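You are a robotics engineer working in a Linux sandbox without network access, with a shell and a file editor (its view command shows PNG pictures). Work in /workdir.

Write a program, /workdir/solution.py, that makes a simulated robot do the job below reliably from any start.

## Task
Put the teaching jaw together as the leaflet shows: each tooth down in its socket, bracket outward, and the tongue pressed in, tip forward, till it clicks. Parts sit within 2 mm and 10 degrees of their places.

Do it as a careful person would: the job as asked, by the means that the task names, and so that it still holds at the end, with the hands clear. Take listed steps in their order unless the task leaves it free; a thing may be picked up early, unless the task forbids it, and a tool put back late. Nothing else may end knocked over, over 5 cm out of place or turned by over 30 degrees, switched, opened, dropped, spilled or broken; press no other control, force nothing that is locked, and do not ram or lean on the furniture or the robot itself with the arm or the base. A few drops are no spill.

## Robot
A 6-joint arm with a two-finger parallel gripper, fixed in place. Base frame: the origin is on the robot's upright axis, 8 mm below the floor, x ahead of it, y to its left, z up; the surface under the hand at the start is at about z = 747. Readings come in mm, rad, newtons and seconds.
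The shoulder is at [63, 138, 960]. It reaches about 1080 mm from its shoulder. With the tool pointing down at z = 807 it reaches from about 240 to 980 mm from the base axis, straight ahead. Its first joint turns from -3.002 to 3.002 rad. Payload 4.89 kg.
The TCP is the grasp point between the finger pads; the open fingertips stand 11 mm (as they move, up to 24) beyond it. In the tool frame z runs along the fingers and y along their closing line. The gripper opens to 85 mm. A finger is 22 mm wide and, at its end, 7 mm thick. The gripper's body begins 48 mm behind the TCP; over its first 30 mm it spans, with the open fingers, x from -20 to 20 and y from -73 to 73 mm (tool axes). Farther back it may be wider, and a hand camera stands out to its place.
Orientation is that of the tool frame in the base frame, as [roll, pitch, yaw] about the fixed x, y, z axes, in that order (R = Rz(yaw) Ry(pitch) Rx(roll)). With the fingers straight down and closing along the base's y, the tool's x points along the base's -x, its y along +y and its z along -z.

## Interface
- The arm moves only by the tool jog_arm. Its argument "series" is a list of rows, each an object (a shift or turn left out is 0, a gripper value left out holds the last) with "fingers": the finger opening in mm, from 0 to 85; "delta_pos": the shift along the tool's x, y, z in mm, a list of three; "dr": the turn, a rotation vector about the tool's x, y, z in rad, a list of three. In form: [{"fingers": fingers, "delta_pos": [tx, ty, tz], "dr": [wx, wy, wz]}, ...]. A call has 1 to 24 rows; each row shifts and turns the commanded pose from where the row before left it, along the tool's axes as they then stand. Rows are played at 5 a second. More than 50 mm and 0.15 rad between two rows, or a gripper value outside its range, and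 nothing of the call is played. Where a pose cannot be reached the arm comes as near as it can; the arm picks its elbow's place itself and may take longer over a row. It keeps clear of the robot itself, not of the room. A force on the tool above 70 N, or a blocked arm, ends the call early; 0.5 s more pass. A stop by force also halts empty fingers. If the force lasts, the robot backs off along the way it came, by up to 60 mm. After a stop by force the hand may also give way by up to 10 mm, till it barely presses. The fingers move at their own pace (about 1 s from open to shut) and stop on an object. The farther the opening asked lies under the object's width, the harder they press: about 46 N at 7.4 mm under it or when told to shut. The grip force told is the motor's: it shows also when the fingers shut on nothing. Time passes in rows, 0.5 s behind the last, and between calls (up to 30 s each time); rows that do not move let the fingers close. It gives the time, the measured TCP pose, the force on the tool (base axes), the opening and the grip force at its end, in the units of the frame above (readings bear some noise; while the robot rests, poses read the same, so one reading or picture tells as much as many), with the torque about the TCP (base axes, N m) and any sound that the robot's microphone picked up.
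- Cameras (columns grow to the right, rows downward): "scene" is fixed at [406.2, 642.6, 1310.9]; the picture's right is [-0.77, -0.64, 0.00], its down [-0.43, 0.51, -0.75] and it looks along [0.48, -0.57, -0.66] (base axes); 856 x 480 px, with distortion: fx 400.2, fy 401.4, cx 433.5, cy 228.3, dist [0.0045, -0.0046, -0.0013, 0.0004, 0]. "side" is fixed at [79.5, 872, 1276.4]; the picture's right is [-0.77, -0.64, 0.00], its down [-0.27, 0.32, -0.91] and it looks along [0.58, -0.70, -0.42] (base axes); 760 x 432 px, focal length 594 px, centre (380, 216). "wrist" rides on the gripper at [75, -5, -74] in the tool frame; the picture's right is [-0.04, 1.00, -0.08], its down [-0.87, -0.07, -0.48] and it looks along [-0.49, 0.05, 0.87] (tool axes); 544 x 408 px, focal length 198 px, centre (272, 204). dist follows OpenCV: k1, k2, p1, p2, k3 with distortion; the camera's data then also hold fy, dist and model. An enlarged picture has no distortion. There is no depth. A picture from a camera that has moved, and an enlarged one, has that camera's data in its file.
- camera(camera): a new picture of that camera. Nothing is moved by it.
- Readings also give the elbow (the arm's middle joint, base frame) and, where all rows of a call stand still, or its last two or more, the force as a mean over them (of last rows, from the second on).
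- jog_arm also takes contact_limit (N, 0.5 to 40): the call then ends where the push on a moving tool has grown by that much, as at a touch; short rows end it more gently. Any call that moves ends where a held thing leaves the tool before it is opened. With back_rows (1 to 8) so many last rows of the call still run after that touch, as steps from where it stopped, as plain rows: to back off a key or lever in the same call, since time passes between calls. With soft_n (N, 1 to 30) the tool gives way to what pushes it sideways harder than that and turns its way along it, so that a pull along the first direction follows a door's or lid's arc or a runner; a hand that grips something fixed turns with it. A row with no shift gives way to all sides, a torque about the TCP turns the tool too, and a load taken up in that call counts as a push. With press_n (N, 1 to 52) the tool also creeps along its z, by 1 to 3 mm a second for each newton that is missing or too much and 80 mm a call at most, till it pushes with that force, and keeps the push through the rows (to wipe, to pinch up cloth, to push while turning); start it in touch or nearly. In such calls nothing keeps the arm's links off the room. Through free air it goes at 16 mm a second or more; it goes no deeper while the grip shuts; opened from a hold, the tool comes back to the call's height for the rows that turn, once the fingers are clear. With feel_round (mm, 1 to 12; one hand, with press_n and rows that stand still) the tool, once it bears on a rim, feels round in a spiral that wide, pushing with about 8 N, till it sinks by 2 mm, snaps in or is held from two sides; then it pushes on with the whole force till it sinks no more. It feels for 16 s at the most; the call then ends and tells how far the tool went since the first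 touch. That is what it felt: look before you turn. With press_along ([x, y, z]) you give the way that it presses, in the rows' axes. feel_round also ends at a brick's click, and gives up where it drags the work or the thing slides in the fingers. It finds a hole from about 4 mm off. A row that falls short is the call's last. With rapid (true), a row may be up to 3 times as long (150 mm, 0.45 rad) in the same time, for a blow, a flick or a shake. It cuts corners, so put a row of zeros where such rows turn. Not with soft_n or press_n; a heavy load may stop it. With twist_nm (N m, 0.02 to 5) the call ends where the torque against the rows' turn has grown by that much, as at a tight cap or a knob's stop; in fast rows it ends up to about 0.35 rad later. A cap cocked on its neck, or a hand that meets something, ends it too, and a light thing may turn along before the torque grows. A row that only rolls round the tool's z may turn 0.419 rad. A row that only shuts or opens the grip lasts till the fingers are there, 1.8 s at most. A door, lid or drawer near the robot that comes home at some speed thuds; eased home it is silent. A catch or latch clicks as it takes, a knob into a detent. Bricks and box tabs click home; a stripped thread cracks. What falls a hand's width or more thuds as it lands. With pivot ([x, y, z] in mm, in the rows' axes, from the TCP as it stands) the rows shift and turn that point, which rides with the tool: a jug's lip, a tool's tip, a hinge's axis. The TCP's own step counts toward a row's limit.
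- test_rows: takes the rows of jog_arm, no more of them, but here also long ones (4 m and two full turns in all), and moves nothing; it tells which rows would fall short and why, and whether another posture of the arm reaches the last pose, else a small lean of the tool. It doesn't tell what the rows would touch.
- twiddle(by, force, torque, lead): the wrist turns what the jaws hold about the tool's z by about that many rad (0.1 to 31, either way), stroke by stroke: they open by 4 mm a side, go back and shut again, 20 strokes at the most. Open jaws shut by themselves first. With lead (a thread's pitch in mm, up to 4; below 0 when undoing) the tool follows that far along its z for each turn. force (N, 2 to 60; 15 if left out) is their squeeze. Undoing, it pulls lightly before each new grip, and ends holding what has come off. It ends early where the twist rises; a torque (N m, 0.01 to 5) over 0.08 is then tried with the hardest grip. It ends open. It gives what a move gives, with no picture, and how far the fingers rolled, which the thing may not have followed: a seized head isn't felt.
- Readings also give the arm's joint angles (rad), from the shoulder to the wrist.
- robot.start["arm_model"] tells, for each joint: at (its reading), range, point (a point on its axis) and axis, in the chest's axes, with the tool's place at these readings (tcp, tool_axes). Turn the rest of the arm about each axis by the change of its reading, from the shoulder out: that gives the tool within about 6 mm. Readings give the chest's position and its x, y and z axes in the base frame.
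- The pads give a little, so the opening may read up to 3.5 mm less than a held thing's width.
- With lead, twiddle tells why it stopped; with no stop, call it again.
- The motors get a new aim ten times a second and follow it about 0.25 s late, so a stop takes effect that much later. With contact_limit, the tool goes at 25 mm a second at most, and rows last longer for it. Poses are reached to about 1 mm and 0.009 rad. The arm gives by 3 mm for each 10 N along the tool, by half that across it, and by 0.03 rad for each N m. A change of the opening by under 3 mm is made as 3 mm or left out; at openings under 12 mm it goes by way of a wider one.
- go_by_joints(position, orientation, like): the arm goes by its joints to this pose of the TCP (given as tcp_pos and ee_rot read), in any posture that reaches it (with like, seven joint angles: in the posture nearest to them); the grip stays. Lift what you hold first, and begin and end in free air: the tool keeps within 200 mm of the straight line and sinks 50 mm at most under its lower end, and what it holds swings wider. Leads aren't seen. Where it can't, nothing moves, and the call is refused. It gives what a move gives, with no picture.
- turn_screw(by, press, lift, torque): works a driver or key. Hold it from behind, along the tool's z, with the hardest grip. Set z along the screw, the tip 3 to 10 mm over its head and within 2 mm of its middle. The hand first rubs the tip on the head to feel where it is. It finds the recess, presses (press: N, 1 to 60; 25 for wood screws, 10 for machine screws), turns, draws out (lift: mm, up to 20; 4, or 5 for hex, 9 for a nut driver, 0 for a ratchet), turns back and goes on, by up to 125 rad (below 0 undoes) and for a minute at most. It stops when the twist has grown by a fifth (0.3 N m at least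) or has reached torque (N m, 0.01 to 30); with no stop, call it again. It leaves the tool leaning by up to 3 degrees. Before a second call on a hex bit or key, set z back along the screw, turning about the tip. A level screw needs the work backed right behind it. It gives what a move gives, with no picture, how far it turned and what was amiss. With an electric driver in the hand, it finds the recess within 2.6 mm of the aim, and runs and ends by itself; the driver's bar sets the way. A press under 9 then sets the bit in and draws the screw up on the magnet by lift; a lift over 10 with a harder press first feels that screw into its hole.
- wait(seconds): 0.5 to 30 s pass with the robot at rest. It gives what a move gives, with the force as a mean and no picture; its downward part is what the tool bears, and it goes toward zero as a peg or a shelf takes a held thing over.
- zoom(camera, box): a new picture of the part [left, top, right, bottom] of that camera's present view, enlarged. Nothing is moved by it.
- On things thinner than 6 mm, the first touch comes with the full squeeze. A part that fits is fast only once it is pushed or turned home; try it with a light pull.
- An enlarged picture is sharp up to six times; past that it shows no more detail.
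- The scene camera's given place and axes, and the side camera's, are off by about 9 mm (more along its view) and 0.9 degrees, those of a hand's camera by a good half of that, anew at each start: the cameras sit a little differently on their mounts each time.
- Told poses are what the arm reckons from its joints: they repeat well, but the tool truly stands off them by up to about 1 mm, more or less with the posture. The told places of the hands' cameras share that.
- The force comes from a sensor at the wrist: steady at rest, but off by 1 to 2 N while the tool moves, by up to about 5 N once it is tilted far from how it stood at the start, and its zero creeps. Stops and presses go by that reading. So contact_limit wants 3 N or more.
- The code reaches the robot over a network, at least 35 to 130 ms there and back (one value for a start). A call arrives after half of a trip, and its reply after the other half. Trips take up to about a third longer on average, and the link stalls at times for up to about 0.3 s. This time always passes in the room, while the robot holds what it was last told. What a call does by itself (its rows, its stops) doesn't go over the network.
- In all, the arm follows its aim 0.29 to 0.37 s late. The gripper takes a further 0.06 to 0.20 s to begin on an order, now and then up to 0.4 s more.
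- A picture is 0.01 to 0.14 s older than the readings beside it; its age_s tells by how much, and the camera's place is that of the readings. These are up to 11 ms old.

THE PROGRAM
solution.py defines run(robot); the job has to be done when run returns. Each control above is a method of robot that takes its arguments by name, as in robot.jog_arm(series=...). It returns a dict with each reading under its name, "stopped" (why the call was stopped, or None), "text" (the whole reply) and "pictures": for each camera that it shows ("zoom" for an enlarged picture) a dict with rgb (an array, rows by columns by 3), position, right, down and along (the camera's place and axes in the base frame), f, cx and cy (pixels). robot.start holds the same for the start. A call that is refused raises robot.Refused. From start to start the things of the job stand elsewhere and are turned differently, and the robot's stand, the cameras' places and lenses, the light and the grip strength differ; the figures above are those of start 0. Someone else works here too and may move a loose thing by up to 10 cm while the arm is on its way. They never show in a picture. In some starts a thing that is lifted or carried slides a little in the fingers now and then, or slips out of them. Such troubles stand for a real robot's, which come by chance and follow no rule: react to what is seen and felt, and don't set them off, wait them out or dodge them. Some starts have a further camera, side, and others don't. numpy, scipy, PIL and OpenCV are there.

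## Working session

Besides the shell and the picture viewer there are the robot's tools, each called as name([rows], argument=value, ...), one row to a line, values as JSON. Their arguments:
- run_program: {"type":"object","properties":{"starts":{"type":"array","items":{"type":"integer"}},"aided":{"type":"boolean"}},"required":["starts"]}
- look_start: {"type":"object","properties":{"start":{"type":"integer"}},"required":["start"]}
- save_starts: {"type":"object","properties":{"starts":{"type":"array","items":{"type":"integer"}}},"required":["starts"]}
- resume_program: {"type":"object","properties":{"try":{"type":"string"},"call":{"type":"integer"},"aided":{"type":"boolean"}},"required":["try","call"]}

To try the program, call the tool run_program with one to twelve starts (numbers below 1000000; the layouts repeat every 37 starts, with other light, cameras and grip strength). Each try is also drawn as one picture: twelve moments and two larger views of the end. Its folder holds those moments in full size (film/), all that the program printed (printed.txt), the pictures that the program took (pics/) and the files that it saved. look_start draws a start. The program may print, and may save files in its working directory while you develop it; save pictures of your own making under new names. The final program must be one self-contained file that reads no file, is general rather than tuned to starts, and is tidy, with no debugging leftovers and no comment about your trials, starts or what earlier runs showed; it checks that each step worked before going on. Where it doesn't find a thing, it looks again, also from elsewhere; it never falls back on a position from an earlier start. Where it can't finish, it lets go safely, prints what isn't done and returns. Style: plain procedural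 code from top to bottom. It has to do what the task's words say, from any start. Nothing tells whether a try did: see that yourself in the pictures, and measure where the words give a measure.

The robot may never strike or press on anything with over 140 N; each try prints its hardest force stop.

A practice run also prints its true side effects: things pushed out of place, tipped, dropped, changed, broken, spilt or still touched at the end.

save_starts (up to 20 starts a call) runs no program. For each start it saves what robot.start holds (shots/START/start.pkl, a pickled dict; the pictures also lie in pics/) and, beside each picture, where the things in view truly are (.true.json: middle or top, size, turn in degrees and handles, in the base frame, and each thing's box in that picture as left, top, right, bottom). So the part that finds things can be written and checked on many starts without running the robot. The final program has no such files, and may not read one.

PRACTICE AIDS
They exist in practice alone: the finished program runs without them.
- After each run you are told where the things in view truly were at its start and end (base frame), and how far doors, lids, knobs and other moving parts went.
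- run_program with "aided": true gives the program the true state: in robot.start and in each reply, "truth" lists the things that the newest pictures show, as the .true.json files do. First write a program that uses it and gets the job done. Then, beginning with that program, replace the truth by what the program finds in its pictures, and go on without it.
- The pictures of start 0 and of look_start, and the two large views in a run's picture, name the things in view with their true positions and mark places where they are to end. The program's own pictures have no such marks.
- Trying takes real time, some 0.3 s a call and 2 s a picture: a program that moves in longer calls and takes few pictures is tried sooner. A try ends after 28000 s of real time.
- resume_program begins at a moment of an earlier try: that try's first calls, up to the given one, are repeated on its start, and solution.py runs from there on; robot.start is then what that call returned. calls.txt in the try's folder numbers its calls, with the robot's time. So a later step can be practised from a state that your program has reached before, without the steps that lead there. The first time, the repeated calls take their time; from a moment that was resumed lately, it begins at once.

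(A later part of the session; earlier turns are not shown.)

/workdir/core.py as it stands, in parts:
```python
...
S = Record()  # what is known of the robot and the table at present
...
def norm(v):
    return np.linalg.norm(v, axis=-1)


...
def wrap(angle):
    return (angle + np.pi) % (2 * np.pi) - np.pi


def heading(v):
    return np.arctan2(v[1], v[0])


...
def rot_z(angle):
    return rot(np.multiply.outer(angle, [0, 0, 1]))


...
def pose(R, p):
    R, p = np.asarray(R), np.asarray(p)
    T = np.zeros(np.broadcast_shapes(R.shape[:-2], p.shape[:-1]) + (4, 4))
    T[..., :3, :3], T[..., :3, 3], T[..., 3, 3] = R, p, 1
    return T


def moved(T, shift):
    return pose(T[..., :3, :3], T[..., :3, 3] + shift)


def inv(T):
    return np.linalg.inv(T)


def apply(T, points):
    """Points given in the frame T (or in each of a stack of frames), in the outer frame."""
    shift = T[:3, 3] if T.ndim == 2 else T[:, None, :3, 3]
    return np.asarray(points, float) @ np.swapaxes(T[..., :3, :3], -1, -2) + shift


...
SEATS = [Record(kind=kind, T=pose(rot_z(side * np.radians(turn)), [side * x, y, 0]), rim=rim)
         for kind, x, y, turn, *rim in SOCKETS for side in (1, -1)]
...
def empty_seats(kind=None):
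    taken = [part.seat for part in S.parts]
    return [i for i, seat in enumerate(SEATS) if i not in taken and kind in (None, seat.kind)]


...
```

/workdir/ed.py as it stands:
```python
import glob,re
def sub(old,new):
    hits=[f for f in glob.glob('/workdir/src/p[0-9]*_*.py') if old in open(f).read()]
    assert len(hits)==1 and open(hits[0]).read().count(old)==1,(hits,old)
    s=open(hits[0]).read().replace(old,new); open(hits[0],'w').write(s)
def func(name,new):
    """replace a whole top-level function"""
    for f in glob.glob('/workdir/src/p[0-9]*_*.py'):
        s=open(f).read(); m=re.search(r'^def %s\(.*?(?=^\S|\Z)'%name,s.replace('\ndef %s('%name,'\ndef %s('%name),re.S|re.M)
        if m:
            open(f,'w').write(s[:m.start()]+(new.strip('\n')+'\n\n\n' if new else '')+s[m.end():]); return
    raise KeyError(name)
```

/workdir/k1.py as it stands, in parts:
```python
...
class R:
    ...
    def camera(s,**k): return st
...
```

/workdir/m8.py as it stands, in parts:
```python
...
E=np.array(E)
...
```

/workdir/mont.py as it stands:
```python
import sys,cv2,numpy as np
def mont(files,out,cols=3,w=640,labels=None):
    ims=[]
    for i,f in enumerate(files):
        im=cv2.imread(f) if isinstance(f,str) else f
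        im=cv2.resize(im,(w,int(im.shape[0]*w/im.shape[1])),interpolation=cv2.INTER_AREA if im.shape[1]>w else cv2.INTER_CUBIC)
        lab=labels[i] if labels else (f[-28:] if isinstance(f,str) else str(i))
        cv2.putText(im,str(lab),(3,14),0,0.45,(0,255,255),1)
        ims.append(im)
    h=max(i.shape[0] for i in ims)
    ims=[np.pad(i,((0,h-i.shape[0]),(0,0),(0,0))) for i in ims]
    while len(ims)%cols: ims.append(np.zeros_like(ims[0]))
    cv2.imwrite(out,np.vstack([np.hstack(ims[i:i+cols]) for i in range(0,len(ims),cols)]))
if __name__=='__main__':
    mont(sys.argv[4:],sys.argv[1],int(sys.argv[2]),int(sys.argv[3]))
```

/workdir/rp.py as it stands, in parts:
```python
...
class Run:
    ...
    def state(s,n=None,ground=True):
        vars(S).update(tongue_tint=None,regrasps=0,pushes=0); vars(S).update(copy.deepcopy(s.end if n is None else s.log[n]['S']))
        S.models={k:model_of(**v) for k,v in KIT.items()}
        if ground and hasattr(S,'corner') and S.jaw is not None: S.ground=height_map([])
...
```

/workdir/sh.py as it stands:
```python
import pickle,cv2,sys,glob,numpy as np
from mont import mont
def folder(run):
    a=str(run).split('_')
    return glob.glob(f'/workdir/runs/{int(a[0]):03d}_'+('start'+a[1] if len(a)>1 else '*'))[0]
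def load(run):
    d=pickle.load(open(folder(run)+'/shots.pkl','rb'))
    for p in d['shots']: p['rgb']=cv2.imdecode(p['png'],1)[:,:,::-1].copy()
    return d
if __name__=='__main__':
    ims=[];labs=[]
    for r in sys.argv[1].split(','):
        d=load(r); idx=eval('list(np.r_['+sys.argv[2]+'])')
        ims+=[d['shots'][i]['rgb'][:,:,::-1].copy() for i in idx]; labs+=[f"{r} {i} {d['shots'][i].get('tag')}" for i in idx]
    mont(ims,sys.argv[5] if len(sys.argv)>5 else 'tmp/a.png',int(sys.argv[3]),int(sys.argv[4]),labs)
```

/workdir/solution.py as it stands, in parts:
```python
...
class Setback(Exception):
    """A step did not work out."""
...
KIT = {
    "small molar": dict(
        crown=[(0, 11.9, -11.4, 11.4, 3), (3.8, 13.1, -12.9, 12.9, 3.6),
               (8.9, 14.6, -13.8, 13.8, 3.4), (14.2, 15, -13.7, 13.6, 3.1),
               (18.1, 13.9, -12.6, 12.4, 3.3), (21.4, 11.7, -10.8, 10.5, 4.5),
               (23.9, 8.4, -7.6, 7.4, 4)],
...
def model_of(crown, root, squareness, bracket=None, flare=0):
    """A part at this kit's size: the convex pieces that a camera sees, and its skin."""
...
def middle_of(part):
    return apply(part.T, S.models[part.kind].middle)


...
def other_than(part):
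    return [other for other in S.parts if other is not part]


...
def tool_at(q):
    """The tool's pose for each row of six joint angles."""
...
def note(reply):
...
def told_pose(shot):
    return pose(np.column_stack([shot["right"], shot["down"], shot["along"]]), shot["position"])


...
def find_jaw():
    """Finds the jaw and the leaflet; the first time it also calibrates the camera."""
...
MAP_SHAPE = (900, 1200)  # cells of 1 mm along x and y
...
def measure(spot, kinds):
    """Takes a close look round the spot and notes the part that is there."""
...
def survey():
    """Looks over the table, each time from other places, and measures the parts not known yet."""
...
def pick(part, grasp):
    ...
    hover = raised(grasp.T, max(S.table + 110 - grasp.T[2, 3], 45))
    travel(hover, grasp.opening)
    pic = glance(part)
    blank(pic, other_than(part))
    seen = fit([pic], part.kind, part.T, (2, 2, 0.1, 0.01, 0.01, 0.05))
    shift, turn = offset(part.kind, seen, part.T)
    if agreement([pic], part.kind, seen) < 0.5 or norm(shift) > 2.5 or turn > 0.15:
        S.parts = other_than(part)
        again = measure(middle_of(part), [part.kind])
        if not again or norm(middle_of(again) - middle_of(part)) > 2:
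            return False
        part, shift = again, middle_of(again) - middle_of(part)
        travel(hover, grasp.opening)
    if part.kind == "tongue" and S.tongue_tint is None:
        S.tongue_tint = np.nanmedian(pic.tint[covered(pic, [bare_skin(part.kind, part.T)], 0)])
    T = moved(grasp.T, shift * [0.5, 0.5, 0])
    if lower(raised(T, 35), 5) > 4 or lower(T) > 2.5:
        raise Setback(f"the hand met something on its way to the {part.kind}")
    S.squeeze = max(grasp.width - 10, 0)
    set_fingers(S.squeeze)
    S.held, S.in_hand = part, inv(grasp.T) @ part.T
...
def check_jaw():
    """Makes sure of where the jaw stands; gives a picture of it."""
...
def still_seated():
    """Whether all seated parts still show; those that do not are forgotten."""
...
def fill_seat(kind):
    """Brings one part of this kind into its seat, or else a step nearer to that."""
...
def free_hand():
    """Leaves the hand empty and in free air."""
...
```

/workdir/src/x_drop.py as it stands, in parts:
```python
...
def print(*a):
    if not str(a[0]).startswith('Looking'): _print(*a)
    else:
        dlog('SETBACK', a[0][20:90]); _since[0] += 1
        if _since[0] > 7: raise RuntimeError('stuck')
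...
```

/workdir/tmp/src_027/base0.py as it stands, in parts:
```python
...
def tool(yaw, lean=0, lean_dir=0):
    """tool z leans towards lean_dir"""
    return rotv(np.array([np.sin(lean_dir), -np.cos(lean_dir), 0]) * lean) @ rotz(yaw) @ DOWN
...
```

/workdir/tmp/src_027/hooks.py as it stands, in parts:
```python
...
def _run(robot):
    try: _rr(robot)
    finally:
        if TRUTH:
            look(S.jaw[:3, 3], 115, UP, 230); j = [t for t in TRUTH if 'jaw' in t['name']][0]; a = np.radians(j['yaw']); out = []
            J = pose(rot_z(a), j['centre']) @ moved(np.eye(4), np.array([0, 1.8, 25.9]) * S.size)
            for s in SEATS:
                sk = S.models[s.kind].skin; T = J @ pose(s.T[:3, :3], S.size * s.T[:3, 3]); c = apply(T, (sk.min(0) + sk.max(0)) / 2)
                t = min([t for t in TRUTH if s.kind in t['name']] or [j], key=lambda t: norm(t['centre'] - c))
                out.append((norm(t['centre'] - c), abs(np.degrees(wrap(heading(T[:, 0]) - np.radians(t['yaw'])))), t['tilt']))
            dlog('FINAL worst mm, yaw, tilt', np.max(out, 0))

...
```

```bash
cd /workdir && cat > o11.py <<'EOF'
from rp import *
import os
ALL=[]
for d in sorted(glob.glob('runs/0*_start*')):
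    a=os.path.basename(d); k=int(a[:3])
    if k<25 or not os.path.exists(d+'/log.pkl'): continue
    r=Run('%d_%s'%(k,a.split('start')[1])); r.state(None,False); TR=r.log[-1]['truth']
    if empty_seats() or not TR: continue
    j=[t for t in TR if 'jaw' in t['name']][0]; J=pose(rot_z(np.radians(j['yaw'])),j['centre'])@moved(np.eye(4),np.array([0,1.8,25.9])*S.size)
    P=[];Q=[];Y=[]
    for s in SEATS:
        sk=S.models[s.kind].skin; c=apply(pose(s.T[:3,:3],S.size*s.T[:3,3]),(sk.min(0)+sk.max(0))/2)
        t=min([t for t in TR if s.kind in t['name']],key=lambda t:norm(t['centre']-apply(J,c))); P.append(c); Q.append(apply(inv(J),t['centre'])); Y.append((np.degrees(wrap(np.radians(t['yaw']-j['yaw'])-heading(s.T[:,0]))),t['tilt']))
    P,Q=np.array(P),np.array(Q)
    x=least_squares(lambda x:(apply(pose(rot_z(x[3]/57.3),x[:3]),P)-Q).ravel(),np.zeros(4)); E=-x.fun.reshape(-1,3)
    ALL.append(np.c_[E,Y]); i=norm(E).argmax()
    print(a,'jaw fit',x.x,'worst seat',i,E[i],'yaw',abs(np.array(Y)[:,0]).max().round(),'tilt',np.array(Y)[:,1].max())
ALL=np.array(ALL); print(ALL.mean(0).T); print(ALL.std(0).T)
EOF
python3 o11.py
```

```text
025_start1 jaw fit [ 0.43  0.91  0.38 -0.04] worst seat 11 [ 0.84 -0.45 -0.28] yaw 2.0 tilt 2.0
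025_start10 jaw fit [-0.07  0.48  0.11 -0.44] worst seat 10 [-0.9  -0.09 -0.08] yaw 4.0 tilt 4.0
025_start13 jaw fit [ 0.09  0.85 -0.41 -0.32] worst seat 3 [ 0.94  0.34 -0.28] yaw 5.0 tilt 2.0
025_start4 jaw fit [ 0.06  0.65 -0.07  0.16] worst seat 12 [-0.8   0.61  0.1 ] yaw 5.0 tilt 2.0
025_start5 jaw fit [ 0.07  0.63 -0.08 -0.47] worst seat 10 [-1.17 -0.06  0.29] yaw 3.0 tilt 5.0
025_start8 jaw fit [-0.03  0.55  0.11 -0.53] worst seat 14 [ 0.33 -1.01 -0.54] yaw 3.0 tilt 3.0
025_start9 jaw fit [-0.11  1.05 -0.53  0.19] worst seat 13 [ 1.08 -0.18 -0.64] yaw 3.0 tilt 1.0
026_start14 jaw fit [-0.3   1.08 -0.5  -0.17] worst seat 13 [ 0.81 -0.48 -0.42] yaw 3.0 tilt 2.0
026_start17 jaw fit [ 0.01  0.34  0.49 -0.45] worst seat 12 [-0.79  0.28  0.07] yaw 4.0 tilt 2.0
026_start18 jaw fit [ 0.23  0.45 -0.2   0.32] worst seat 5 [ 0.58 -0.48  0.87] yaw 2.0 tilt 2.0
026_start19 jaw fit [-0.23  0.65  0.21 -0.  ] worst seat 5 [ 0.6  -0.13  0.61] yaw 4.0 tilt 2.0
026_start22 jaw fit [ 0.23  1.09 -0.11  0.12] worst seat 12 [-0.8  -0.27 -0.36] yaw 2.0 tilt 3.0
026_start23 jaw fit [ 0.07  0.9  -0.01  0.58] worst seat 13 [ 0.87 -0.34 -0.62] yaw 3.0 tilt 1.0
026_start24 jaw fit [ 0.2   1.07 -0.2  -0.07] worst seat 5 [0.71 0.56 0.79] yaw 5.0 tilt 1.0
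026_start25 jaw fit [ 0.08  0.53 -0.09  0.35] worst seat 4 [-0.4  -0.31  0.57] yaw 5.0 tilt 5.0
027_start20 jaw fit [-0.04  0.63  0.21  0.1 ] worst seat 4 [-0.24 -0.46  1.16] yaw 3.0 tilt 2.0
027_start27 jaw fit [ 0.28  0.8   0.14 -0.18] worst seat 11 [-0.05  0.72 -0.3 ] yaw 5.0 tilt 0.0
027_start32 jaw fit [-0.29  0.62  0.04 -0.09] worst seat 11 [ 1.21 -0.27 -0.2 ] yaw 4.0 tilt 1.0
027_start34 jaw fit [-0.29  0.55  0.16  0.08] worst seat 8 [-0.91 -0.44  0.27] yaw 6.0 tilt 5.0
027_start35 jaw fit [-0.24  1.08  0.13  0.3 ] worst seat 10 [-1.11 -0.5  -0.33] yaw 2.0 tilt 0.0
027_start6 jaw fit [-0.16  0.81  0.02  0.13] worst seat 2 [-0.28 -0.54  0.48] yaw 2.0 tilt 0.0
029_start26 jaw fit [ 0.26  0.08  0.56 -0.56] worst seat 8 [-1.01  0.13  0.2 ] yaw 3.0 tilt 2.0
030_start31 jaw fit [ 0.03  1.02 -0.11  0.34] worst seat 7 [-0.06 -0.94  0.2 ] yaw 5.0 tilt 2.0
[[-0.15  0.06 -0.22  0.27 -0.35  0.37 -0.24  0.27 -0.4   0.23 -0.23  0.4  -0.44  0.47 -0.04]
 [ 0.18  0.12  0.04  0.12  0.04  0.01 -0.07 -0.09  0.01  0.    0.03 -0.04 -0.02 -0.02 -0.31]
 [ 0.08  0.08  0.03  0.08  0.45  0.45  0.01  0.01  0.01  0.01 -0.15 -0.15 -0.32 -0.32 -0.26]
 [ 0.25 -0.95 -0.55  0.64  0.99 -0.47  0.13 -0.22  0.2  -0.8  -0.04 -0.22 -0.23 -0.2  -0.35]
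 [ 0.    0.    0.    0.    0.    0.    0.    0.    0.    0.    0.61  0.48  0.65  1.35  0.  ]]
[[0.32 0.26 0.29 0.34 0.26 0.29 0.38 0.38 0.28 0.28 0.5  0.38 0.36 0.32 0.32]
 [0.31 0.39 0.26 0.26 0.29 0.29 0.26 0.31 0.3  0.36 0.27 0.3  0.33 0.32 0.34]
 [0.24 0.24 0.25 0.24 0.27 0.27 0.24 0.24 0.24 0.24 0.28 0.28 0.33 0.33 0.28]
 [1.68 1.43 1.76 1.67 1.47 1.87 1.6  1.72 1.49 1.9  1.11 0.88 0.54 1.   1.  ]
 [0.   0.   0.   0.   0.   0.   0.   0.   0.   0.   0.87 0.83 0.91 1.78 0.  ]]
```

```bash
cd /workdir && sed -i 's/np.array(\[0, 1.8, 25.9\])/np.array([0, 2.6, 25.9])/' src/hooks.py && cat > src/p10_run.py <<'EOF'
# ---------------------------------------------------------------- the job

MOST_STEPS, MOST_SETBACKS_PER_PART = 90, 9


def wake(robot):
    """Takes the robot's measures from its first readings; the kit's are rough guesses so far."""
    vars(S).update(robot=robot, shoulder=np.zeros(3), mount=np.eye(4), size=0.95, table=742.0,
                   jaw=None, leaflet=None, racks=[], parts=[], white=None, tongue_tint=None,
                   held=None, busy=None, clicked=False,
                   surveys=0, regrasps=0, pushes=0, failed=[], tried=[])
    note(robot.start)
    joints = np.delete(robot.start["joint angles"], 2)
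    S.shoulder = S.tool[:3, 3] - tool_at(joints[None])[0, :3, 3]
    S.lens = robot.camera(camera="wrist")["pictures"]["wrist"]
    S.eye = inv(S.tool) @ told_pose(S.lens)


def take_stock():
    """Finds the jaw and every part that is not known yet."""
    S.parts = other_than(S.busy)
    if S.white is None:
        find_jaw()
        S.models = {kind: model_of(**shape) for kind, shape in KIT.items()}
        S.corner = np.r_[S.jaw[:2, 3] - np.divide(MAP_SHAPE, 2), S.table]
    else:
        check_jaw()
    for _ in range(3):
        survey()
        if still_seated() and not any(map(lack, KIT)):
            break


def run(robot):
    troubles = (Setback, robot.Refused, ValueError, IndexError, cv2.error)
    wake(robot)
    stock_known, setbacks = False, []
    for _ in range(MOST_STEPS):
        to_do = [kind for kind in KIT for _ in empty_seats(kind)]
        if not to_do or setbacks.count(len(to_do)) > MOST_SETBACKS_PER_PART:
            break
        try:
            if not stock_known:
                free_hand()
                take_stock()
            fill_seat(to_do[0])
            stock_known = True
        except troubles as trouble:
            print(f"Looking again: {trouble}.")
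            setbacks.append(len(to_do))
            stock_known = False
    try:
        free_hand()
    except troubles as trouble:
        print(f"The hand could not be drawn back: {trouble}.")
    left = [SEATS[seat].kind for seat in empty_seats()]
    print("Not in place: " + ", ".join(left) if left else "The jaw is put together.")
EOF
python3 - <<'EOF'
from ed import *
sub('''        if not again or norm(middle_of(again) - middle_of(part)) > 2:
            return False
        part, shift = again, middle_of(again) - middle_of(part)
''','''        if not again or norm(middle_of(again) - middle_of(part)) > 12:
            raise Setback(f"the {part.kind} is no longer where it was")
        part, shift = again, middle_of(again) - middle_of(part)
        if norm(shift) > 2:
            return False
''')
sub('''        again = measure(middle_of(part), [part.kind])
''','''        S.busy = again = measure(middle_of(part), [part.kind])
''')
EOF
python3 build.py final; awk 'length>100{print FILENAME": "FNR": "$0}' src/p[0-9]*.py; cat build.py; python3 -m pyflakes solution.py 2>&1 | head
```

```text
src/p5_jaw.py: 59:                               for pic, T, (points, pixels, normals) in zip(pics, poses(x)[1], seen)])
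src/p5_jaw.py: 79:     cells = grid(np.arange(250, 1100, 5), np.arange(-800, 900, 5), [S.table + 40]).reshape(170, -1, 3)
src/p5_jaw.py: 109:                         options={"initial_simplex": first + spread * np.eye(5, 4, -1), "xatol": 0.2})
src/p7_fit.py: 116:             change = np.linalg.solve(A.T @ (A * w[:, None]) + spring, A.T @ (w * off) - spring @ total)
src/p7_fit.py: 223:     """Places of patches in these colours, at least that many square mm, that no known part explains."""
src/p7_fit.py: 237:             if hit and least < area < 40 * least and 300 < norm(ray[hit, :2] - S.shoulder[:2]) < 1150:
src/p7_fit.py: 239:     return [spot for _, spot in sorted(spots, key=lambda found: (found[0] < 4 * least, found[1][1]))]
src/p8_plan.py: 151:         step, normal = np.einsum("ni,nij->nj", steps, motions[:, :3, :3]), unit(slopes[cells_of(contact)])
src/p8_plan.py: 216:     cost += 3 * ramp((Ts @ S.eye)[:, 2, 3] - S.table, 70, 30) + 3 * ramp(joints_for(Ts)[:, 3], 3, 4.5)
import sys,glob,re
parts=sorted(glob.glob('/workdir/src/p[0-9]*_*.py'),key=lambda f:int(re.search(r'/p(\d+)_',f).group(1)))
src=''.join(open(f).read() for f in parts)
open('/workdir/core.py','w').write(src)
if 'final' not in sys.argv:
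    import os
    hooks=open('/workdir/src/hooks.py').read() if os.path.exists('/workdir/src/hooks.py') else ''
    src+=open('/workdir/src/devtail.py').read().replace('#HOOKS',hooks)
    for f in sys.argv[1:]: src+=open(f).read()
open('/workdir/solution.py','w').write(src); compile(src,'s','exec')
python3.13: No module named pyflakes
```

```bash
cd /workdir && awk 'length>100 {print FILENAME": "FNR": "$0}' src/p[0-9]*.py; wc -l src/p[0-9]*.py solution.py; cat build.py
```

```text
src/p5_jaw.py: 59:                               for pic, T, (points, pixels, normals) in zip(pics, poses(x)[1], seen)])
src/p5_jaw.py: 79:     cells = grid(np.arange(250, 1100, 5), np.arange(-800, 900, 5), [S.table + 40]).reshape(170, -1, 3)
src/p5_jaw.py: 109:                         options={"initial_simplex": first + spread * np.eye(5, 4, -1), "xatol": 0.2})
src/p7_fit.py: 116:             change = np.linalg.solve(A.T @ (A * w[:, None]) + spring, A.T @ (w * off) - spring @ total)
src/p7_fit.py: 223:     """Places of patches in these colours, at least that many square mm, that no known part explains."""
src/p7_fit.py: 237:             if hit and least < area < 40 * least and 300 < norm(ray[hit, :2] - S.shoulder[:2]) < 1150:
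src/p7_fit.py: 239:     return [spot for _, spot in sorted(spots, key=lambda found: (found[0] < 4 * least, found[1][1]))]
src/p8_plan.py: 151:         step, normal = np.einsum("ni,nij->nj", steps, motions[:, :3, :3]), unit(slopes[cells_of(contact)])
src/p8_plan.py: 216:     cost += 3 * ramp((Ts @ S.eye)[:, 2, 3] - S.table, 70, 30) + 3 * ramp(joints_for(Ts)[:, 3], 3, 4.5)
    57 src/p10_run.py
   107 src/p1_geom.py
   137 src/p2_parts.py
   190 src/p3_arm.py
   114 src/p4_pics.py
   143 src/p5_jaw.py
   101 src/p6_room.py
   288 src/p7_fit.py
   225 src/p8_plan.py
   305 src/p9_do.py
  1667 solution.py
  3334 total
import sys,glob,re
parts=sorted(glob.glob('/workdir/src/p[0-9]*_*.py'),key=lambda f:int(re.search(r'/p(\d+)_',f).group(1)))
src=''.join(open(f).read() for f in parts)
open('/workdir/core.py','w').write(src)
if 'final' not in sys.argv:
    import os
    hooks=open('/workdir/src/hooks.py').read() if os.path.exists('/workdir/src/hooks.py') else ''
    src+=open('/workdir/src/devtail.py').read().replace('#HOOKS',hooks)
    for f in sys.argv[1:]: src+=open(f).read()
open('/workdir/solution.py','w').write(src); compile(src,'s','exec')
```

```bash
cd /workdir && sed -n 1,520p solution.py
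```

```text
"""Put the teaching jaw together: the teeth from the back to the front, then the tongue.

The hand camera is calibrated on the jaw's sockets. Every part is then measured by fitting
its shape to pictures: where it rests, in the fingers, and at last in its seat.
Lengths are in mm, angles in rad, poses are 4 x 4 matrices in the base frame.
"""
from types import SimpleNamespace as Record

import cv2
import numpy as np
from scipy.ndimage import gaussian_filter
from scipy.optimize import least_squares, minimize
from scipy.spatial.transform import Rotation

S = Record()  # what is known of the robot and the table at present


class Setback(Exception):
    """A step did not work out."""


# ---------------------------------------------------------------- geometry

UP = np.array([0.0, 0.0, 1.0])
DOWN = np.diag([-1.0, 1.0, -1.0])  # the tool's axes with the fingers straight down


def norm(v):
    return np.linalg.norm(v, axis=-1)


def unit(v):
    v = np.asarray(v, float)
    return v / np.maximum(norm(v), 1e-9)[..., None]


def wrap(angle):
    return (angle + np.pi) % (2 * np.pi) - np.pi


def heading(v):
    return np.arctan2(v[1], v[0])


def flat(angle):
    return np.array([np.cos(angle), np.sin(angle), 0.0])


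def rot(v):
    v = np.array(v, float)
    return cv2.Rodrigues(v)[0] if v.ndim == 1 else Rotation.from_rotvec(v).as_matrix()


def rot_x(angle):
    return rot(np.multiply.outer(angle, [1, 0, 0]))


def rot_y(angle):
    return rot(np.multiply.outer(angle, [0, 1, 0]))


def rot_z(angle):
    return rot(np.multiply.outer(angle, [0, 0, 1]))


def turn_of(R):
    return Rotation.from_matrix(R).as_rotvec()


def swing(a, b):
    """The least turn that takes direction a to direction b."""
    axis = np.cross(a, b)
    return rot(unit(axis) * np.arctan2(norm(axis), np.sum(a * b, -1))[..., None])


def pose(R, p):
    R, p = np.asarray(R), np.asarray(p)
    T = np.zeros(np.broadcast_shapes(R.shape[:-2], p.shape[:-1]) + (4, 4))
    T[..., :3, :3], T[..., :3, 3], T[..., 3, 3] = R, p, 1
    return T


def moved(T, shift):
    return pose(T[..., :3, :3], T[..., :3, 3] + shift)


def inv(T):
    return np.linalg.inv(T)


def apply(T, points):
    """Points given in the frame T (or in each of a stack of frames), in the outer frame."""
    shift = T[:3, 3] if T.ndim == 2 else T[:, None, :3, 3]
    return np.asarray(points, float) @ np.swapaxes(T[..., :3, :3], -1, -2) + shift


def oval(a, b, power, count=24):
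    """A level ring of points between an ellipse (power 2) and a rectangle."""
    t = np.linspace(0, 2 * np.pi, count, endpoint=False)
    r = (abs(np.cos(t)) ** power + abs(np.sin(t)) ** power) ** (-1 / power)
    return np.column_stack([a * r * np.cos(t), b * r * np.sin(t), 0 * t])


def grid(*axes):
    return np.stack(np.meshgrid(*axes, indexing="ij"), -1).reshape(-1, len(axes)).astype(float)


# ---------------------------------------------------------------- the kit

# The parts at full size, in the leaflet's order. A part's frame has z up and its origin
# where the root begins; the bracket, or the tongue's tip, is toward -y.
# crown rings: z, half width, front, back, squareness; root rings: z, half width, half depth.
KIT = {
    "small molar": dict(
        crown=[(0, 11.9, -11.4, 11.4, 3), (3.8, 13.1, -12.9, 12.9, 3.6),
               (8.9, 14.6, -13.8, 13.8, 3.4), (14.2, 15, -13.7, 13.6, 3.1),
               (18.1, 13.9, -12.6, 12.4, 3.3), (21.4, 11.7, -10.8, 10.5, 4.5),
               (23.9, 8.4, -7.6, 7.4, 4)],
        root=[(0, 11.9, 11.4), (-8, 10, 10), (-26.6, 6.3, 3)], squareness=3,
        bracket=(-15.6, 11.3)),
    "large molar": dict(
        crown=[(0, 14.1, -13.1, 13.1, 3), (2.4, 14.7, -14.6, 14.6, 3.7),
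               (8.1, 17.3, -15.8, 15.8, 3.2), (14.3, 17.5, -15.8, 15.8, 3.1),
               (18.2, 16.5, -14.3, 14.2, 3.4), (22.2, 13.8, -12.5, 12.1, 4.3),
               (24.7, 9.9, -8.3, 7.8, 3.7)],
        root=[(0, 14.1, 13.1), (-8.2, 11.6, 11.7), (-26.5, 7.4, 3.3)], squareness=3,
        bracket=(-17.4, 11)),
    "premolar": dict(
        crown=[(0, 7.7, -9.9, 9.9, 2.2), (3.4, 9, -12, 12, 2.2), (8.7, 9.8, -12.4, 12.4, 2.4),
               (16.4, 10.8, -11.7, 11.7, 2.3), (19.5, 10.1, -11.2, 11.1, 2.2),
               (23.7, 6, -10.1, 9.9, 2.5), (26.3, 1.1, -8.3, 8.3, 3.4)],
        root=[(0, 7.7, 9.9), (-24.5, 3.7, 5.2), (-26.8, 1.9, 2.6)], squareness=2.2,
        bracket=(-13.8, 12.1)),
    "canine": dict(
        crown=[(0, 7.4, -9.6, 9.6, 2.2), (5.1, 9.3, -11.4, 11.4, 2.1),
               (12.1, 10.1, -11.2, 11.2, 2.1), (18.8, 10.8, -10.3, 9.3, 2),
               (24.7, 9.8, -8.6, 6.1, 2.1), (29.7, 6.6, -6.7, 2.7, 2.2),
               (34.6, 1.3, -4.4, -1.8, 2.2)],
        root=[(0, 7.4, 9.6), (-24.9, 4, 5), (-27.3, 1, 1.3)], squareness=2.2,
        bracket=(-13.1, 15.7)),
    "incisor": dict(
        crown=[(0, 5.4, -8, 8, 2.2), (3.9, 6, -9.6, 9.5, 2.5), (10.5, 6.9, -8.9, 9.1, 2.5),
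               (14.6, 7.3, -8.2, 7.8, 3.3), (20.5, 8.2, -6.8, 4.6, 2.8),
               (26.2, 8.4, -4.8, 0.8, 3.4), (28.8, 7.9, -3.9, -1.2, 3.4)],
        root=[(0, 5.4, 8), (-24.4, 3.1, 4.3), (-26.8, 1.2, 2)], squareness=2.2,
        bracket=(-11.1, 13)),
    "tongue": dict(
        crown=[(0, 23.6, -45.5, 46, 2.4), (3, 25.3, -47, 47.3, 2.3), (9, 25.8, -47.6, 47.7, 2.3),
               (15, 25.7, -47, 47, 2.3), (19.9, 24.2, -43.4, 44.5, 2.3),
               (24.9, 19.9, -24, 34.6, 2.4), (27.5, 11, 0, 25, 2.3)],
        root=[(0, 7.6, 19), (-11.8, 6.3, 17.5)], squareness=5, flare=0.0064),
}

# One half of the arch, in the jaw's frame (z = 0 at the sockets' rims):
# part, x, y, turn in degrees, the rim's half width, half depth and squareness.
SOCKETS = [("incisor", 9.62, -70.70, 11.4, 7.0, 9.4, 2.2),
           ("incisor", 27.44, -63.40, 31.9, 7.0, 9.4, 2.2),
           ("canine", 43.84, -49.30, 47.4, 9.2, 10.9, 2.1),
           ("premolar", 57.67, -29.75, 60.0, 9.2, 11.3, 2.2),
           ("premolar", 67.74, -7.98, 69.5, 9.2, 11.3, 2.2),
           ("large molar", 76.12, 21.57, 78.3, 15.3, 14.25, 3.0),
           ("small molar", 80.45, 56.15, 87.1, 13.25, 12.6, 3.0)]
JAW_HEIGHT, MOUTH_DEPTH, CHAMFER = 51.8, 17.0, 1.23
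SEATS = [Record(kind=kind, T=pose(rot_z(side * np.radians(turn)), [side * x, y, 0]), rim=rim)
         for kind, x, y, turn, *rim in SOCKETS for side in (1, -1)]
SEATS.append(Record(kind="tongue", T=moved(np.eye(4), [0, 27.8, -16.3]), rim=(9.7, 21.05, 4.5)))
RACK_HEIGHT = 35.7
TOLERANCE, TURN_TOLERANCE, ARM_ERROR = 1.8, np.radians(10), 1.0
LEAFLET_SIZE, LEAFLET_LEAN = np.array([400.0, 285.0]), np.radians(30)
CROWN, ROOT, BRACKET, FLESH = range(4)  # the colours that are told apart


def skin_of(rings):
    """Points about 2 mm apart in height on the surface through the rings."""
    bands = [np.linspace(a, b, int(abs(b[0, 2] - a[0, 2]) / 2.5) + 1, endpoint=False)
             for a, b in zip(rings, rings[1:])]
    return np.vstack(bands + [rings[-1:]]).reshape(-1, 3)


def model_of(crown, root, squareness, bracket=None, flare=0):
    """A part at this kit's size: the convex pieces that a camera sees, and its skin."""
    count = 32 if bracket else 64
    crown = np.array([oval(a, (back - front) / 2, power, count) + [0, (front + back) / 2, z]
                      for z, a, front, back, power in crown])
    crown[..., 0] *= 1 + flare * crown[..., 1]
    crown *= S.size
    root = S.size * np.array([oval(a, b, squareness, 32) + z * UP for z, a, b in root])
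    pieces, upper = {CROWN: np.vstack(crown), ROOT: np.vstack(root)}, skin_of(crown)
    if bracket:
        plate = oval(5.1, 5.1, 3.5, 16)[:, [0, 2, 1]] + [0, *bracket]
        pieces[BRACKET] = S.size * np.vstack([plate + [0, 0.2, 0], plate + [0, 1.5, 0]])
        upper = np.vstack([upper, pieces[BRACKET]])
    top = crown[-1, 0, 2]
    return Record(pieces=pieces, colours=list(pieces) if bracket else [FLESH], crown=upper,
                  skin=np.vstack([upper, skin_of(root)]), top=top, middle=0.45 * top * UP,
                  depth=-root[-1, 0, 2], view=45 if bracket else 72)


def rims(inset=0.0, depth=0.0, count=24):
    """The rims of all seats, in the jaw's frame."""
    return S.size * np.array([
        apply(s.T, oval(s.rim[0] - inset, s.rim[1] - inset, s.rim[2], count) - depth * UP)
        for s in SEATS])


def arch(front, rear, back, z):
    """A line round the arch, `front` to `rear` outside the sockets' middles."""
    half = [[x, y, z] + out * flat(np.radians(turn - 90))
            for out, (_, x, y, turn, *_) in zip(np.linspace(front, rear, 7), SOCKETS)]
    half = np.array(half + [[half[-1][0], back, z]])
    return apply(S.jaw, S.size * np.vstack([half[::-1] * [-1, 1, 1], half]))


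def gum_hull():
    return np.vstack([arch(17, 22, 80, -41), arch(12, 17, 76, -3)])


def seat_pose(seat):
    T = SEATS[seat].T
    return S.jaw @ pose(T[:3, :3], S.size * T[:3, 3])


def empty_seats(kind=None):
    taken = [part.seat for part in S.parts]
    return [i for i, seat in enumerate(SEATS) if i not in taken and kind in (None, seat.kind)]


def middle_of(part):
    return apply(part.T, S.models[part.kind].middle)


def loose(kind=None):
    return [part for part in S.parts if part.seat is None and kind in (None, part.kind)]


def bare_skin(kind, T):
    """The points of a part's skin that are not down in a hole."""
    return apply(T, S.models[kind].crown if sunk(kind, T) else S.models[kind].skin)


def other_than(part):
    return [other for other in S.parts if other is not part]


# ---------------------------------------------------------------- the arm's shape

UPPER_ARM, FOREARM, SIDESTEP, WRIST, HAND = 425.0, 392.0, 134.0, 100.0, 242.0
JOINT_LIMITS = np.array([(-2.5, -0.9, 0.11, -1.1, 0.3, -3), (2.5, 1.75, 2.75, 4.7, 2.84, 3)])
CRUISE = 100.0  # height over the table that clears everything but the leaflet


def tool_at(q):
    """The tool's pose for each row of six joint angles."""
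    base = rot_z(q[:, 0])
    upper, fore = base @ rot_y(q[:, 1]), base @ rot_y(q[:, 1] + q[:, 2])
    wrist = fore @ rot_y(-q[:, 3])
    R = wrist @ rot_x(np.pi / 2 - q[:, 4]) @ rot_z(-q[:, 5]) @ DOWN
    return pose(R, S.shoulder + UPPER_ARM * upper[..., 2] + FOREARM * fore[..., 2]
                + SIDESTEP * base[..., 1] + WRIST * wrist[..., 0] + HAND * R[..., 2])


def joints_for(Ts):
    """Joint angles for a stack of tool poses; one out of reach has a straight elbow."""
    R = Ts[:, :3, :3]
    p = Ts[:, :3, 3] - HAND * R[..., 2] - S.shoulder
    base = heading(p.T) - np.arcsin(SIDESTEP / np.maximum(norm(p[:, :2]), SIDESTEP))
    back = rot_z(-base)
    R, p = back @ R, np.einsum("nij,nj->ni", back, p)
    pitch, side = np.arctan2(-R[:, 0, 2], -R[:, 2, 2]), np.arcsin(R[:, 1, 2].clip(-1, 1))
    out, up = p[:, 0] - WRIST * np.cos(pitch), p[:, 2] + WRIST * np.sin(pitch)
    bend = (out ** 2 + up ** 2 - UPPER_ARM ** 2 - FOREARM ** 2) / (2 * UPPER_ARM * FOREARM)
    elbow = np.arccos(bend.clip(-1, 1))
    lift = np.arctan2(out, up) - np.arctan2(np.sin(elbow), UPPER_ARM / FOREARM + np.cos(elbow))
    rest = rot_x(-side) @ rot_y(-pitch) @ R @ DOWN
    return np.column_stack([base, lift, elbow, lift + elbow - pitch, np.pi / 2 - side,
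                            -heading(rest[:, :, 0].T)])


def reachable(Ts):
    """Whether the joints allow each pose, with the camera clear of the wrist and the base."""
    q, palm = joints_for(Ts), Ts[:, :3, 3] - 100 * Ts[:, :3, 2] - S.shoulder
    return (np.all((q > JOINT_LIMITS[0]) & (q < JOINT_LIMITS[1]), 1) & (Ts[:, 2, 2] < -0.2)
            & (q[:, 4] < 2.6 + 0.15 * abs(q[:, 5] + 1.9)) & (norm(palm[:, :2]) > 310))


def tip_reach(opening):
    """How far the fingertips stand beyond the TCP."""
    return np.interp(opening, [0, 20, 30, 55, 70, 85], [24.3, 24.4, 23.9, 20.3, 16.5, 11])


# Balls (x, y, z, radius) that outline a finger, from the middle of its tip's inner edge.
FINGER = np.vstack([
    grid([-8.5, -4, 0, 4, 8.5], [0, 7], [0], [0]),
    grid([-11, 11], [0, 7], [-2.5, -6, -10, -15, -21, -28, -35], [0]),
    grid([-8, 0, 8], [13], [-7, -14, -24], [0]),
    grid([-16, 0, 16], [3, 12], [-42], [4]),
    grid([-11, 11], [20], [-44], [4]),
    grid([-11, 0, 11], [29], [-49], [4]),
    grid([-14, 14], [2, 28], [-62], [7])])
PALM = np.vstack([
    grid([0], [-50, 0, 50], [-72], [24]), [(-40, 0, -100, 20)],
    grid([0], [0], [-125, -160], [42]), grid([0], [0], [-200, -250], [52])])


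def arm_balls(Ts, opening, every=1):
    """Centres and radii of balls that outline the hand, the wrist and the forearm."""
    opening = np.broadcast_to(opening, len(Ts))
    shift = np.column_stack([0 * opening, opening / 2, tip_reach(opening), 0 * opening])
    finger = FINGER[::every] + shift[:, None]
    camera = [[*apply(S.eye, [0, 0, -16]), 23], [55, 0, -125, 20]]
    fixed = np.tile(np.vstack([PALM, camera]), (len(Ts), 1, 1))
    hand = np.hstack([finger, finger * [-1, -1, 1, 1], fixed])
    q = joints_for(Ts)
    base = rot_z(q[:, 0])
    fore = (base @ rot_y(q[:, 1] + q[:, 2]))[..., 2]
    end = S.shoulder + UPPER_ARM * (base @ rot_y(q[:, 1]))[..., 2] + FOREARM * fore
    arm = [end + d * base[..., 1] for d in (SIDESTEP, 86, 38, -10)]
    arm += [end - d * fore for d in (55, 110, 180)]
    arm.append(1.25 * arm[0] - 0.25 * (Ts[:, :3, 3] - HAND * Ts[:, :3, 2]))
    return (np.hstack([apply(Ts, hand[..., :3]), np.stack(arm, 1)]),
            np.r_[hand[0, :, 3], [44] * 7, 57])


def leaflet_gap(centres, radii):
    """How far each set of balls is from the leaflet."""
    if S.leaflet is None:
        return np.full(centres.shape[:-2], np.inf)
    p = apply(inv(S.leaflet.T), centres)
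    width, height = LEAFLET_SIZE * S.leaflet.size
    out = np.stack([-p[..., 0], abs(p[..., 1]) - width / 2 - 5, p[..., 2] - height - 5], -1)
    return (norm(np.maximum(out, 0)) - radii).min(-1)


def headroom(Ts):
    """By how much the arm and its load are in free air at each pose."""
    centres, radii = arm_balls(Ts, S.opening if S.held else 55, 4)
    if S.held:
        load = apply(Ts @ S.in_hand, S.models[S.held.kind].skin[::-13])
        centres, radii = np.hstack([centres, load]), np.r_[radii, np.zeros(load.shape[1])]
    lowest = (centres[..., 2] - radii).min(1)
    return np.minimum(lowest - S.table - CRUISE, leaflet_gap(centres, radii) - 35)


# ---------------------------------------------------------------- moving

def note(reply):
    R = Rotation.from_euler("xyz", reply["ee_rot"]).as_matrix()
    S.tool = pose(R, reply["tcp_pos"])
    S.opening, S.force = reply["opening"], np.array(reply["force"])
    S.clicked = S.clicked or "snap" in str(reply.get("heard"))
    if S.held:
        S.held.T = S.tool @ S.in_hand


def play(rows, **guard):
    """Plays rows; tells whether a touch that was asked for ended them."""
    for i in range(0, len(rows), 24):
        try:
            reply = S.robot.jog_arm(series=rows[i:i + 24], **guard)
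        except S.robot.Refused as refusal:
            raise Setback(f"a move was refused: {refusal}")
        note(reply)
        stop = reply["stopped"]
        if stop and guard and "left the tool" not in stop:
            return True
        if stop:
            raise Setback(stop)
    return False


def rows_through(path):
    rows = []
    for a, b in zip(path, path[1:]):
        step = inv(a) @ b
        rows.append({"delta_pos": step[:3, 3].tolist(), "dr": turn_of(step[:3, :3]).tolist()})
    return rows


def line(a, b, step):
    """Poses along the straight way from a to b."""
    shift, turn = b[:3, 3] - a[:3, 3], turn_of(b[:3, :3] @ a[:3, :3].T)
    t = np.linspace(0, 1, int(max(norm(shift) / step, norm(turn) / 0.1)) + 2)[:, None]
    return pose(rot(t * turn) @ a[:3, :3], a[:3, 3] + t * shift)


def sweep(a, b):
    """Poses on the way from a to b on which all joints turn evenly."""
    qa, qb = joints_for(np.array([a, b]))
    fine = tool_at(np.linspace(qa, qb, 21))
    steps = inv(fine[:-1]) @ fine[1:]
    count = 20 * max(norm(steps[:, :3, 3]).max() / (35 if S.held else 46),
                     norm(turn_of(steps[:, :3, :3])).max() / 0.14)
    return tool_at(np.linspace(qa, qb, int(count) + 2))


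def glide(T, step=15, **guard):
    return play(rows_through(line(S.tool, T, step)), **guard)


def raised(T, height):
    """The pose that much higher, drawn in as far as the arm's reach demands."""
    inward = flat(heading(S.shoulder - T[:3, 3]))
    Ts = moved(T, height * UP + np.arange(0, 300, 2)[:, None] * inward)
    return Ts[np.argmax(joints_for(Ts)[:, 2] > 0.1)]


def rise(height):
    glide(raised(S.tool, height))


def travel(T, fingers=None):
    """Goes up into free air, over, and down to the pose."""
    ends = np.array([S.tool, T])
    for extra in (0, 15, 35, 60, 100, 150, 220):
        a, b = (raised(end, max(extra - room, 0)) for end, room in zip(ends, headroom(ends)))
        way = sweep(a, b)
        if headroom(way).min() > -8:
            break
    else:
        raise Setback("there is no free way for the arm")
    over = rows_through(way)
    if fingers is not None:
        over[0]["fingers"] = float(min(fingers, 85))
    pause = rows_through([T, T])
    play(rows_through(line(S.tool, a, 30)) + over + pause + rows_through(line(b, T, 30)))
    miss = norm(S.tool[:3, 3] - T[:3, 3])
    if miss > 12:
        raise Setback(f"the arm fell {miss:.0f} mm short of its aim")


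def set_fingers(opening):
    play([{"fingers": float(np.clip(opening, 0, 85))}])


# ---------------------------------------------------------------- pictures

def told_pose(shot):
    return pose(np.column_stack([shot["right"], shot["down"], shot["along"]]), shot["position"])


def camera_of(pic):
    return pic.told @ S.mount


def project(pic, points):
    seen = apply(inv(camera_of(pic)), points)
    return seen[..., :2] / np.maximum(seen[..., 2:], 5) * pic.f + pic.centre


def sample(image, pixels):
    """The image's values at the pixels, NaN outside it."""
    at = pixels.reshape(-1, pixels.shape[-2], 2).astype(np.float32)
    values = cv2.remap(image, at, None, cv2.INTER_LINEAR, borderValue=(np.nan,) * 4)
    return values.reshape(pixels.shape[:-1] + image.shape[2:])


def fill_hull(image, points, value):
    hull = cv2.convexHull(np.round(16 * points).astype(np.int32))
    cv2.fillConvexPoly(image, hull, float(value), shift=4)


def contours(mask):
    return cv2.findContours(mask, cv2.RETR_EXTERNAL, cv2.CHAIN_APPROX_SIMPLE)[0]


def covered(pic, solids, margin=2):
    """The pixels that convex solids, each given by its points, cover."""
    mask = np.zeros(pic.light.shape, np.uint8)
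    for points in solids:
        fill_hull(mask, project(pic, points), 1)
    return cv2.dilate(mask, None, iterations=margin) > 0


def develop(shot):
    """A picture as logarithms of brightness, redness and blueness, NaN behind the fingers."""
    logs = np.log(cv2.GaussianBlur(shot["rgb"].astype(np.float32), (0, 0), 0.7) + 8)
    pic = Record(told=told_pose(shot), f=shot["f"], light=logs[..., 1].copy(),
                 centre=np.array([shot["cx"], shot["cy"]]) - 0.5,
                 hue=logs[..., ::2] - logs[..., 1:2])
    inner, tip = S.opening / 2, tip_reach(S.opening)
    hand = [grid([-12, 12], [inner - 0.5, inner + 8], [tip + 1, tip - 40]),
            grid([-9, 9], [inner + 5, inner + 14], [tip - 6, tip - 40]),
            np.vstack([grid([-20, 20], [inner - 1, inner + 32], [tip - 38]),
                       grid([-21, 21], [0, 70], [-52, -80])])]
    solids = [apply(S.tool, box * [1, side, 1]) for box in hand for side in (1, -1)]
    pic.light[covered(pic, solids)] = np.nan
    return pic


def photo(point, half):
    """An enlarged picture of all that is within `half` of the point."""
    lens = S.lens
    size = np.array(lens["rgb"].shape[1::-1])
    seen = apply(inv(S.tool @ S.eye @ S.mount), point)
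    span = np.clip(lens["f"] * half / seen[2] / size[1], 1 / 12, 1 / 2) * size
    middle = np.clip(lens["f"] * seen[:2] / seen[2] + [lens["cx"], lens["cy"]], span, size - span)
    box = np.round(np.r_[middle - span, middle + span]).astype(int).tolist()
    return develop(S.robot.zoom(camera="wrist", box=box)["pictures"]["zoom"])


def look(point, half, side=UP, distance=170, roll=None, hiding=None):
    """Takes the camera where it sees the point from about that side, and takes a picture.

    roll is the last joint's angle, where that matters. With hiding, a map of heights,
    it seeks a free line of sight other than the present one.
    """
    side = unit(side)
    sides = unit(side + grid(*[[-0.9, -0.5, -0.2, 0, 0.2, 0.5, 0.9]] * 2, [0]))
    astray = 5 * norm(sides - side)
    if hiding is not None:
        rays = np.arange(12, 150, 6)[:, None, None] * sides
        rays = rays + (point + oval(12, 12, 2, 6))[:, None, None]
        hit = (height_at(hiding, rays) > rays[..., 2]) | (leaflet_gap(rays[..., None, :], 3) < 0)
        astray += 5 * (hit.any(1) + 2 * hit.mean(1)).mean(0)
        astray += 4 * ramp(norm(sides - unit((S.tool @ S.eye)[:3, 3] - point)), 0.45, 0)
    options = grid(range(len(sides)), np.arange(-3, 3.2, 0.35), [0.12, 0.3],
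                   [-0.4, 0, 0.4] if roll is None else [0], [0, 25, 60, 120])
    which, yaw, low, across, farther = options.T
    which = which.astype(int)
    aim = unit(np.column_stack([-low - 0.2 * half / distance, across, np.ones_like(low)]))
```

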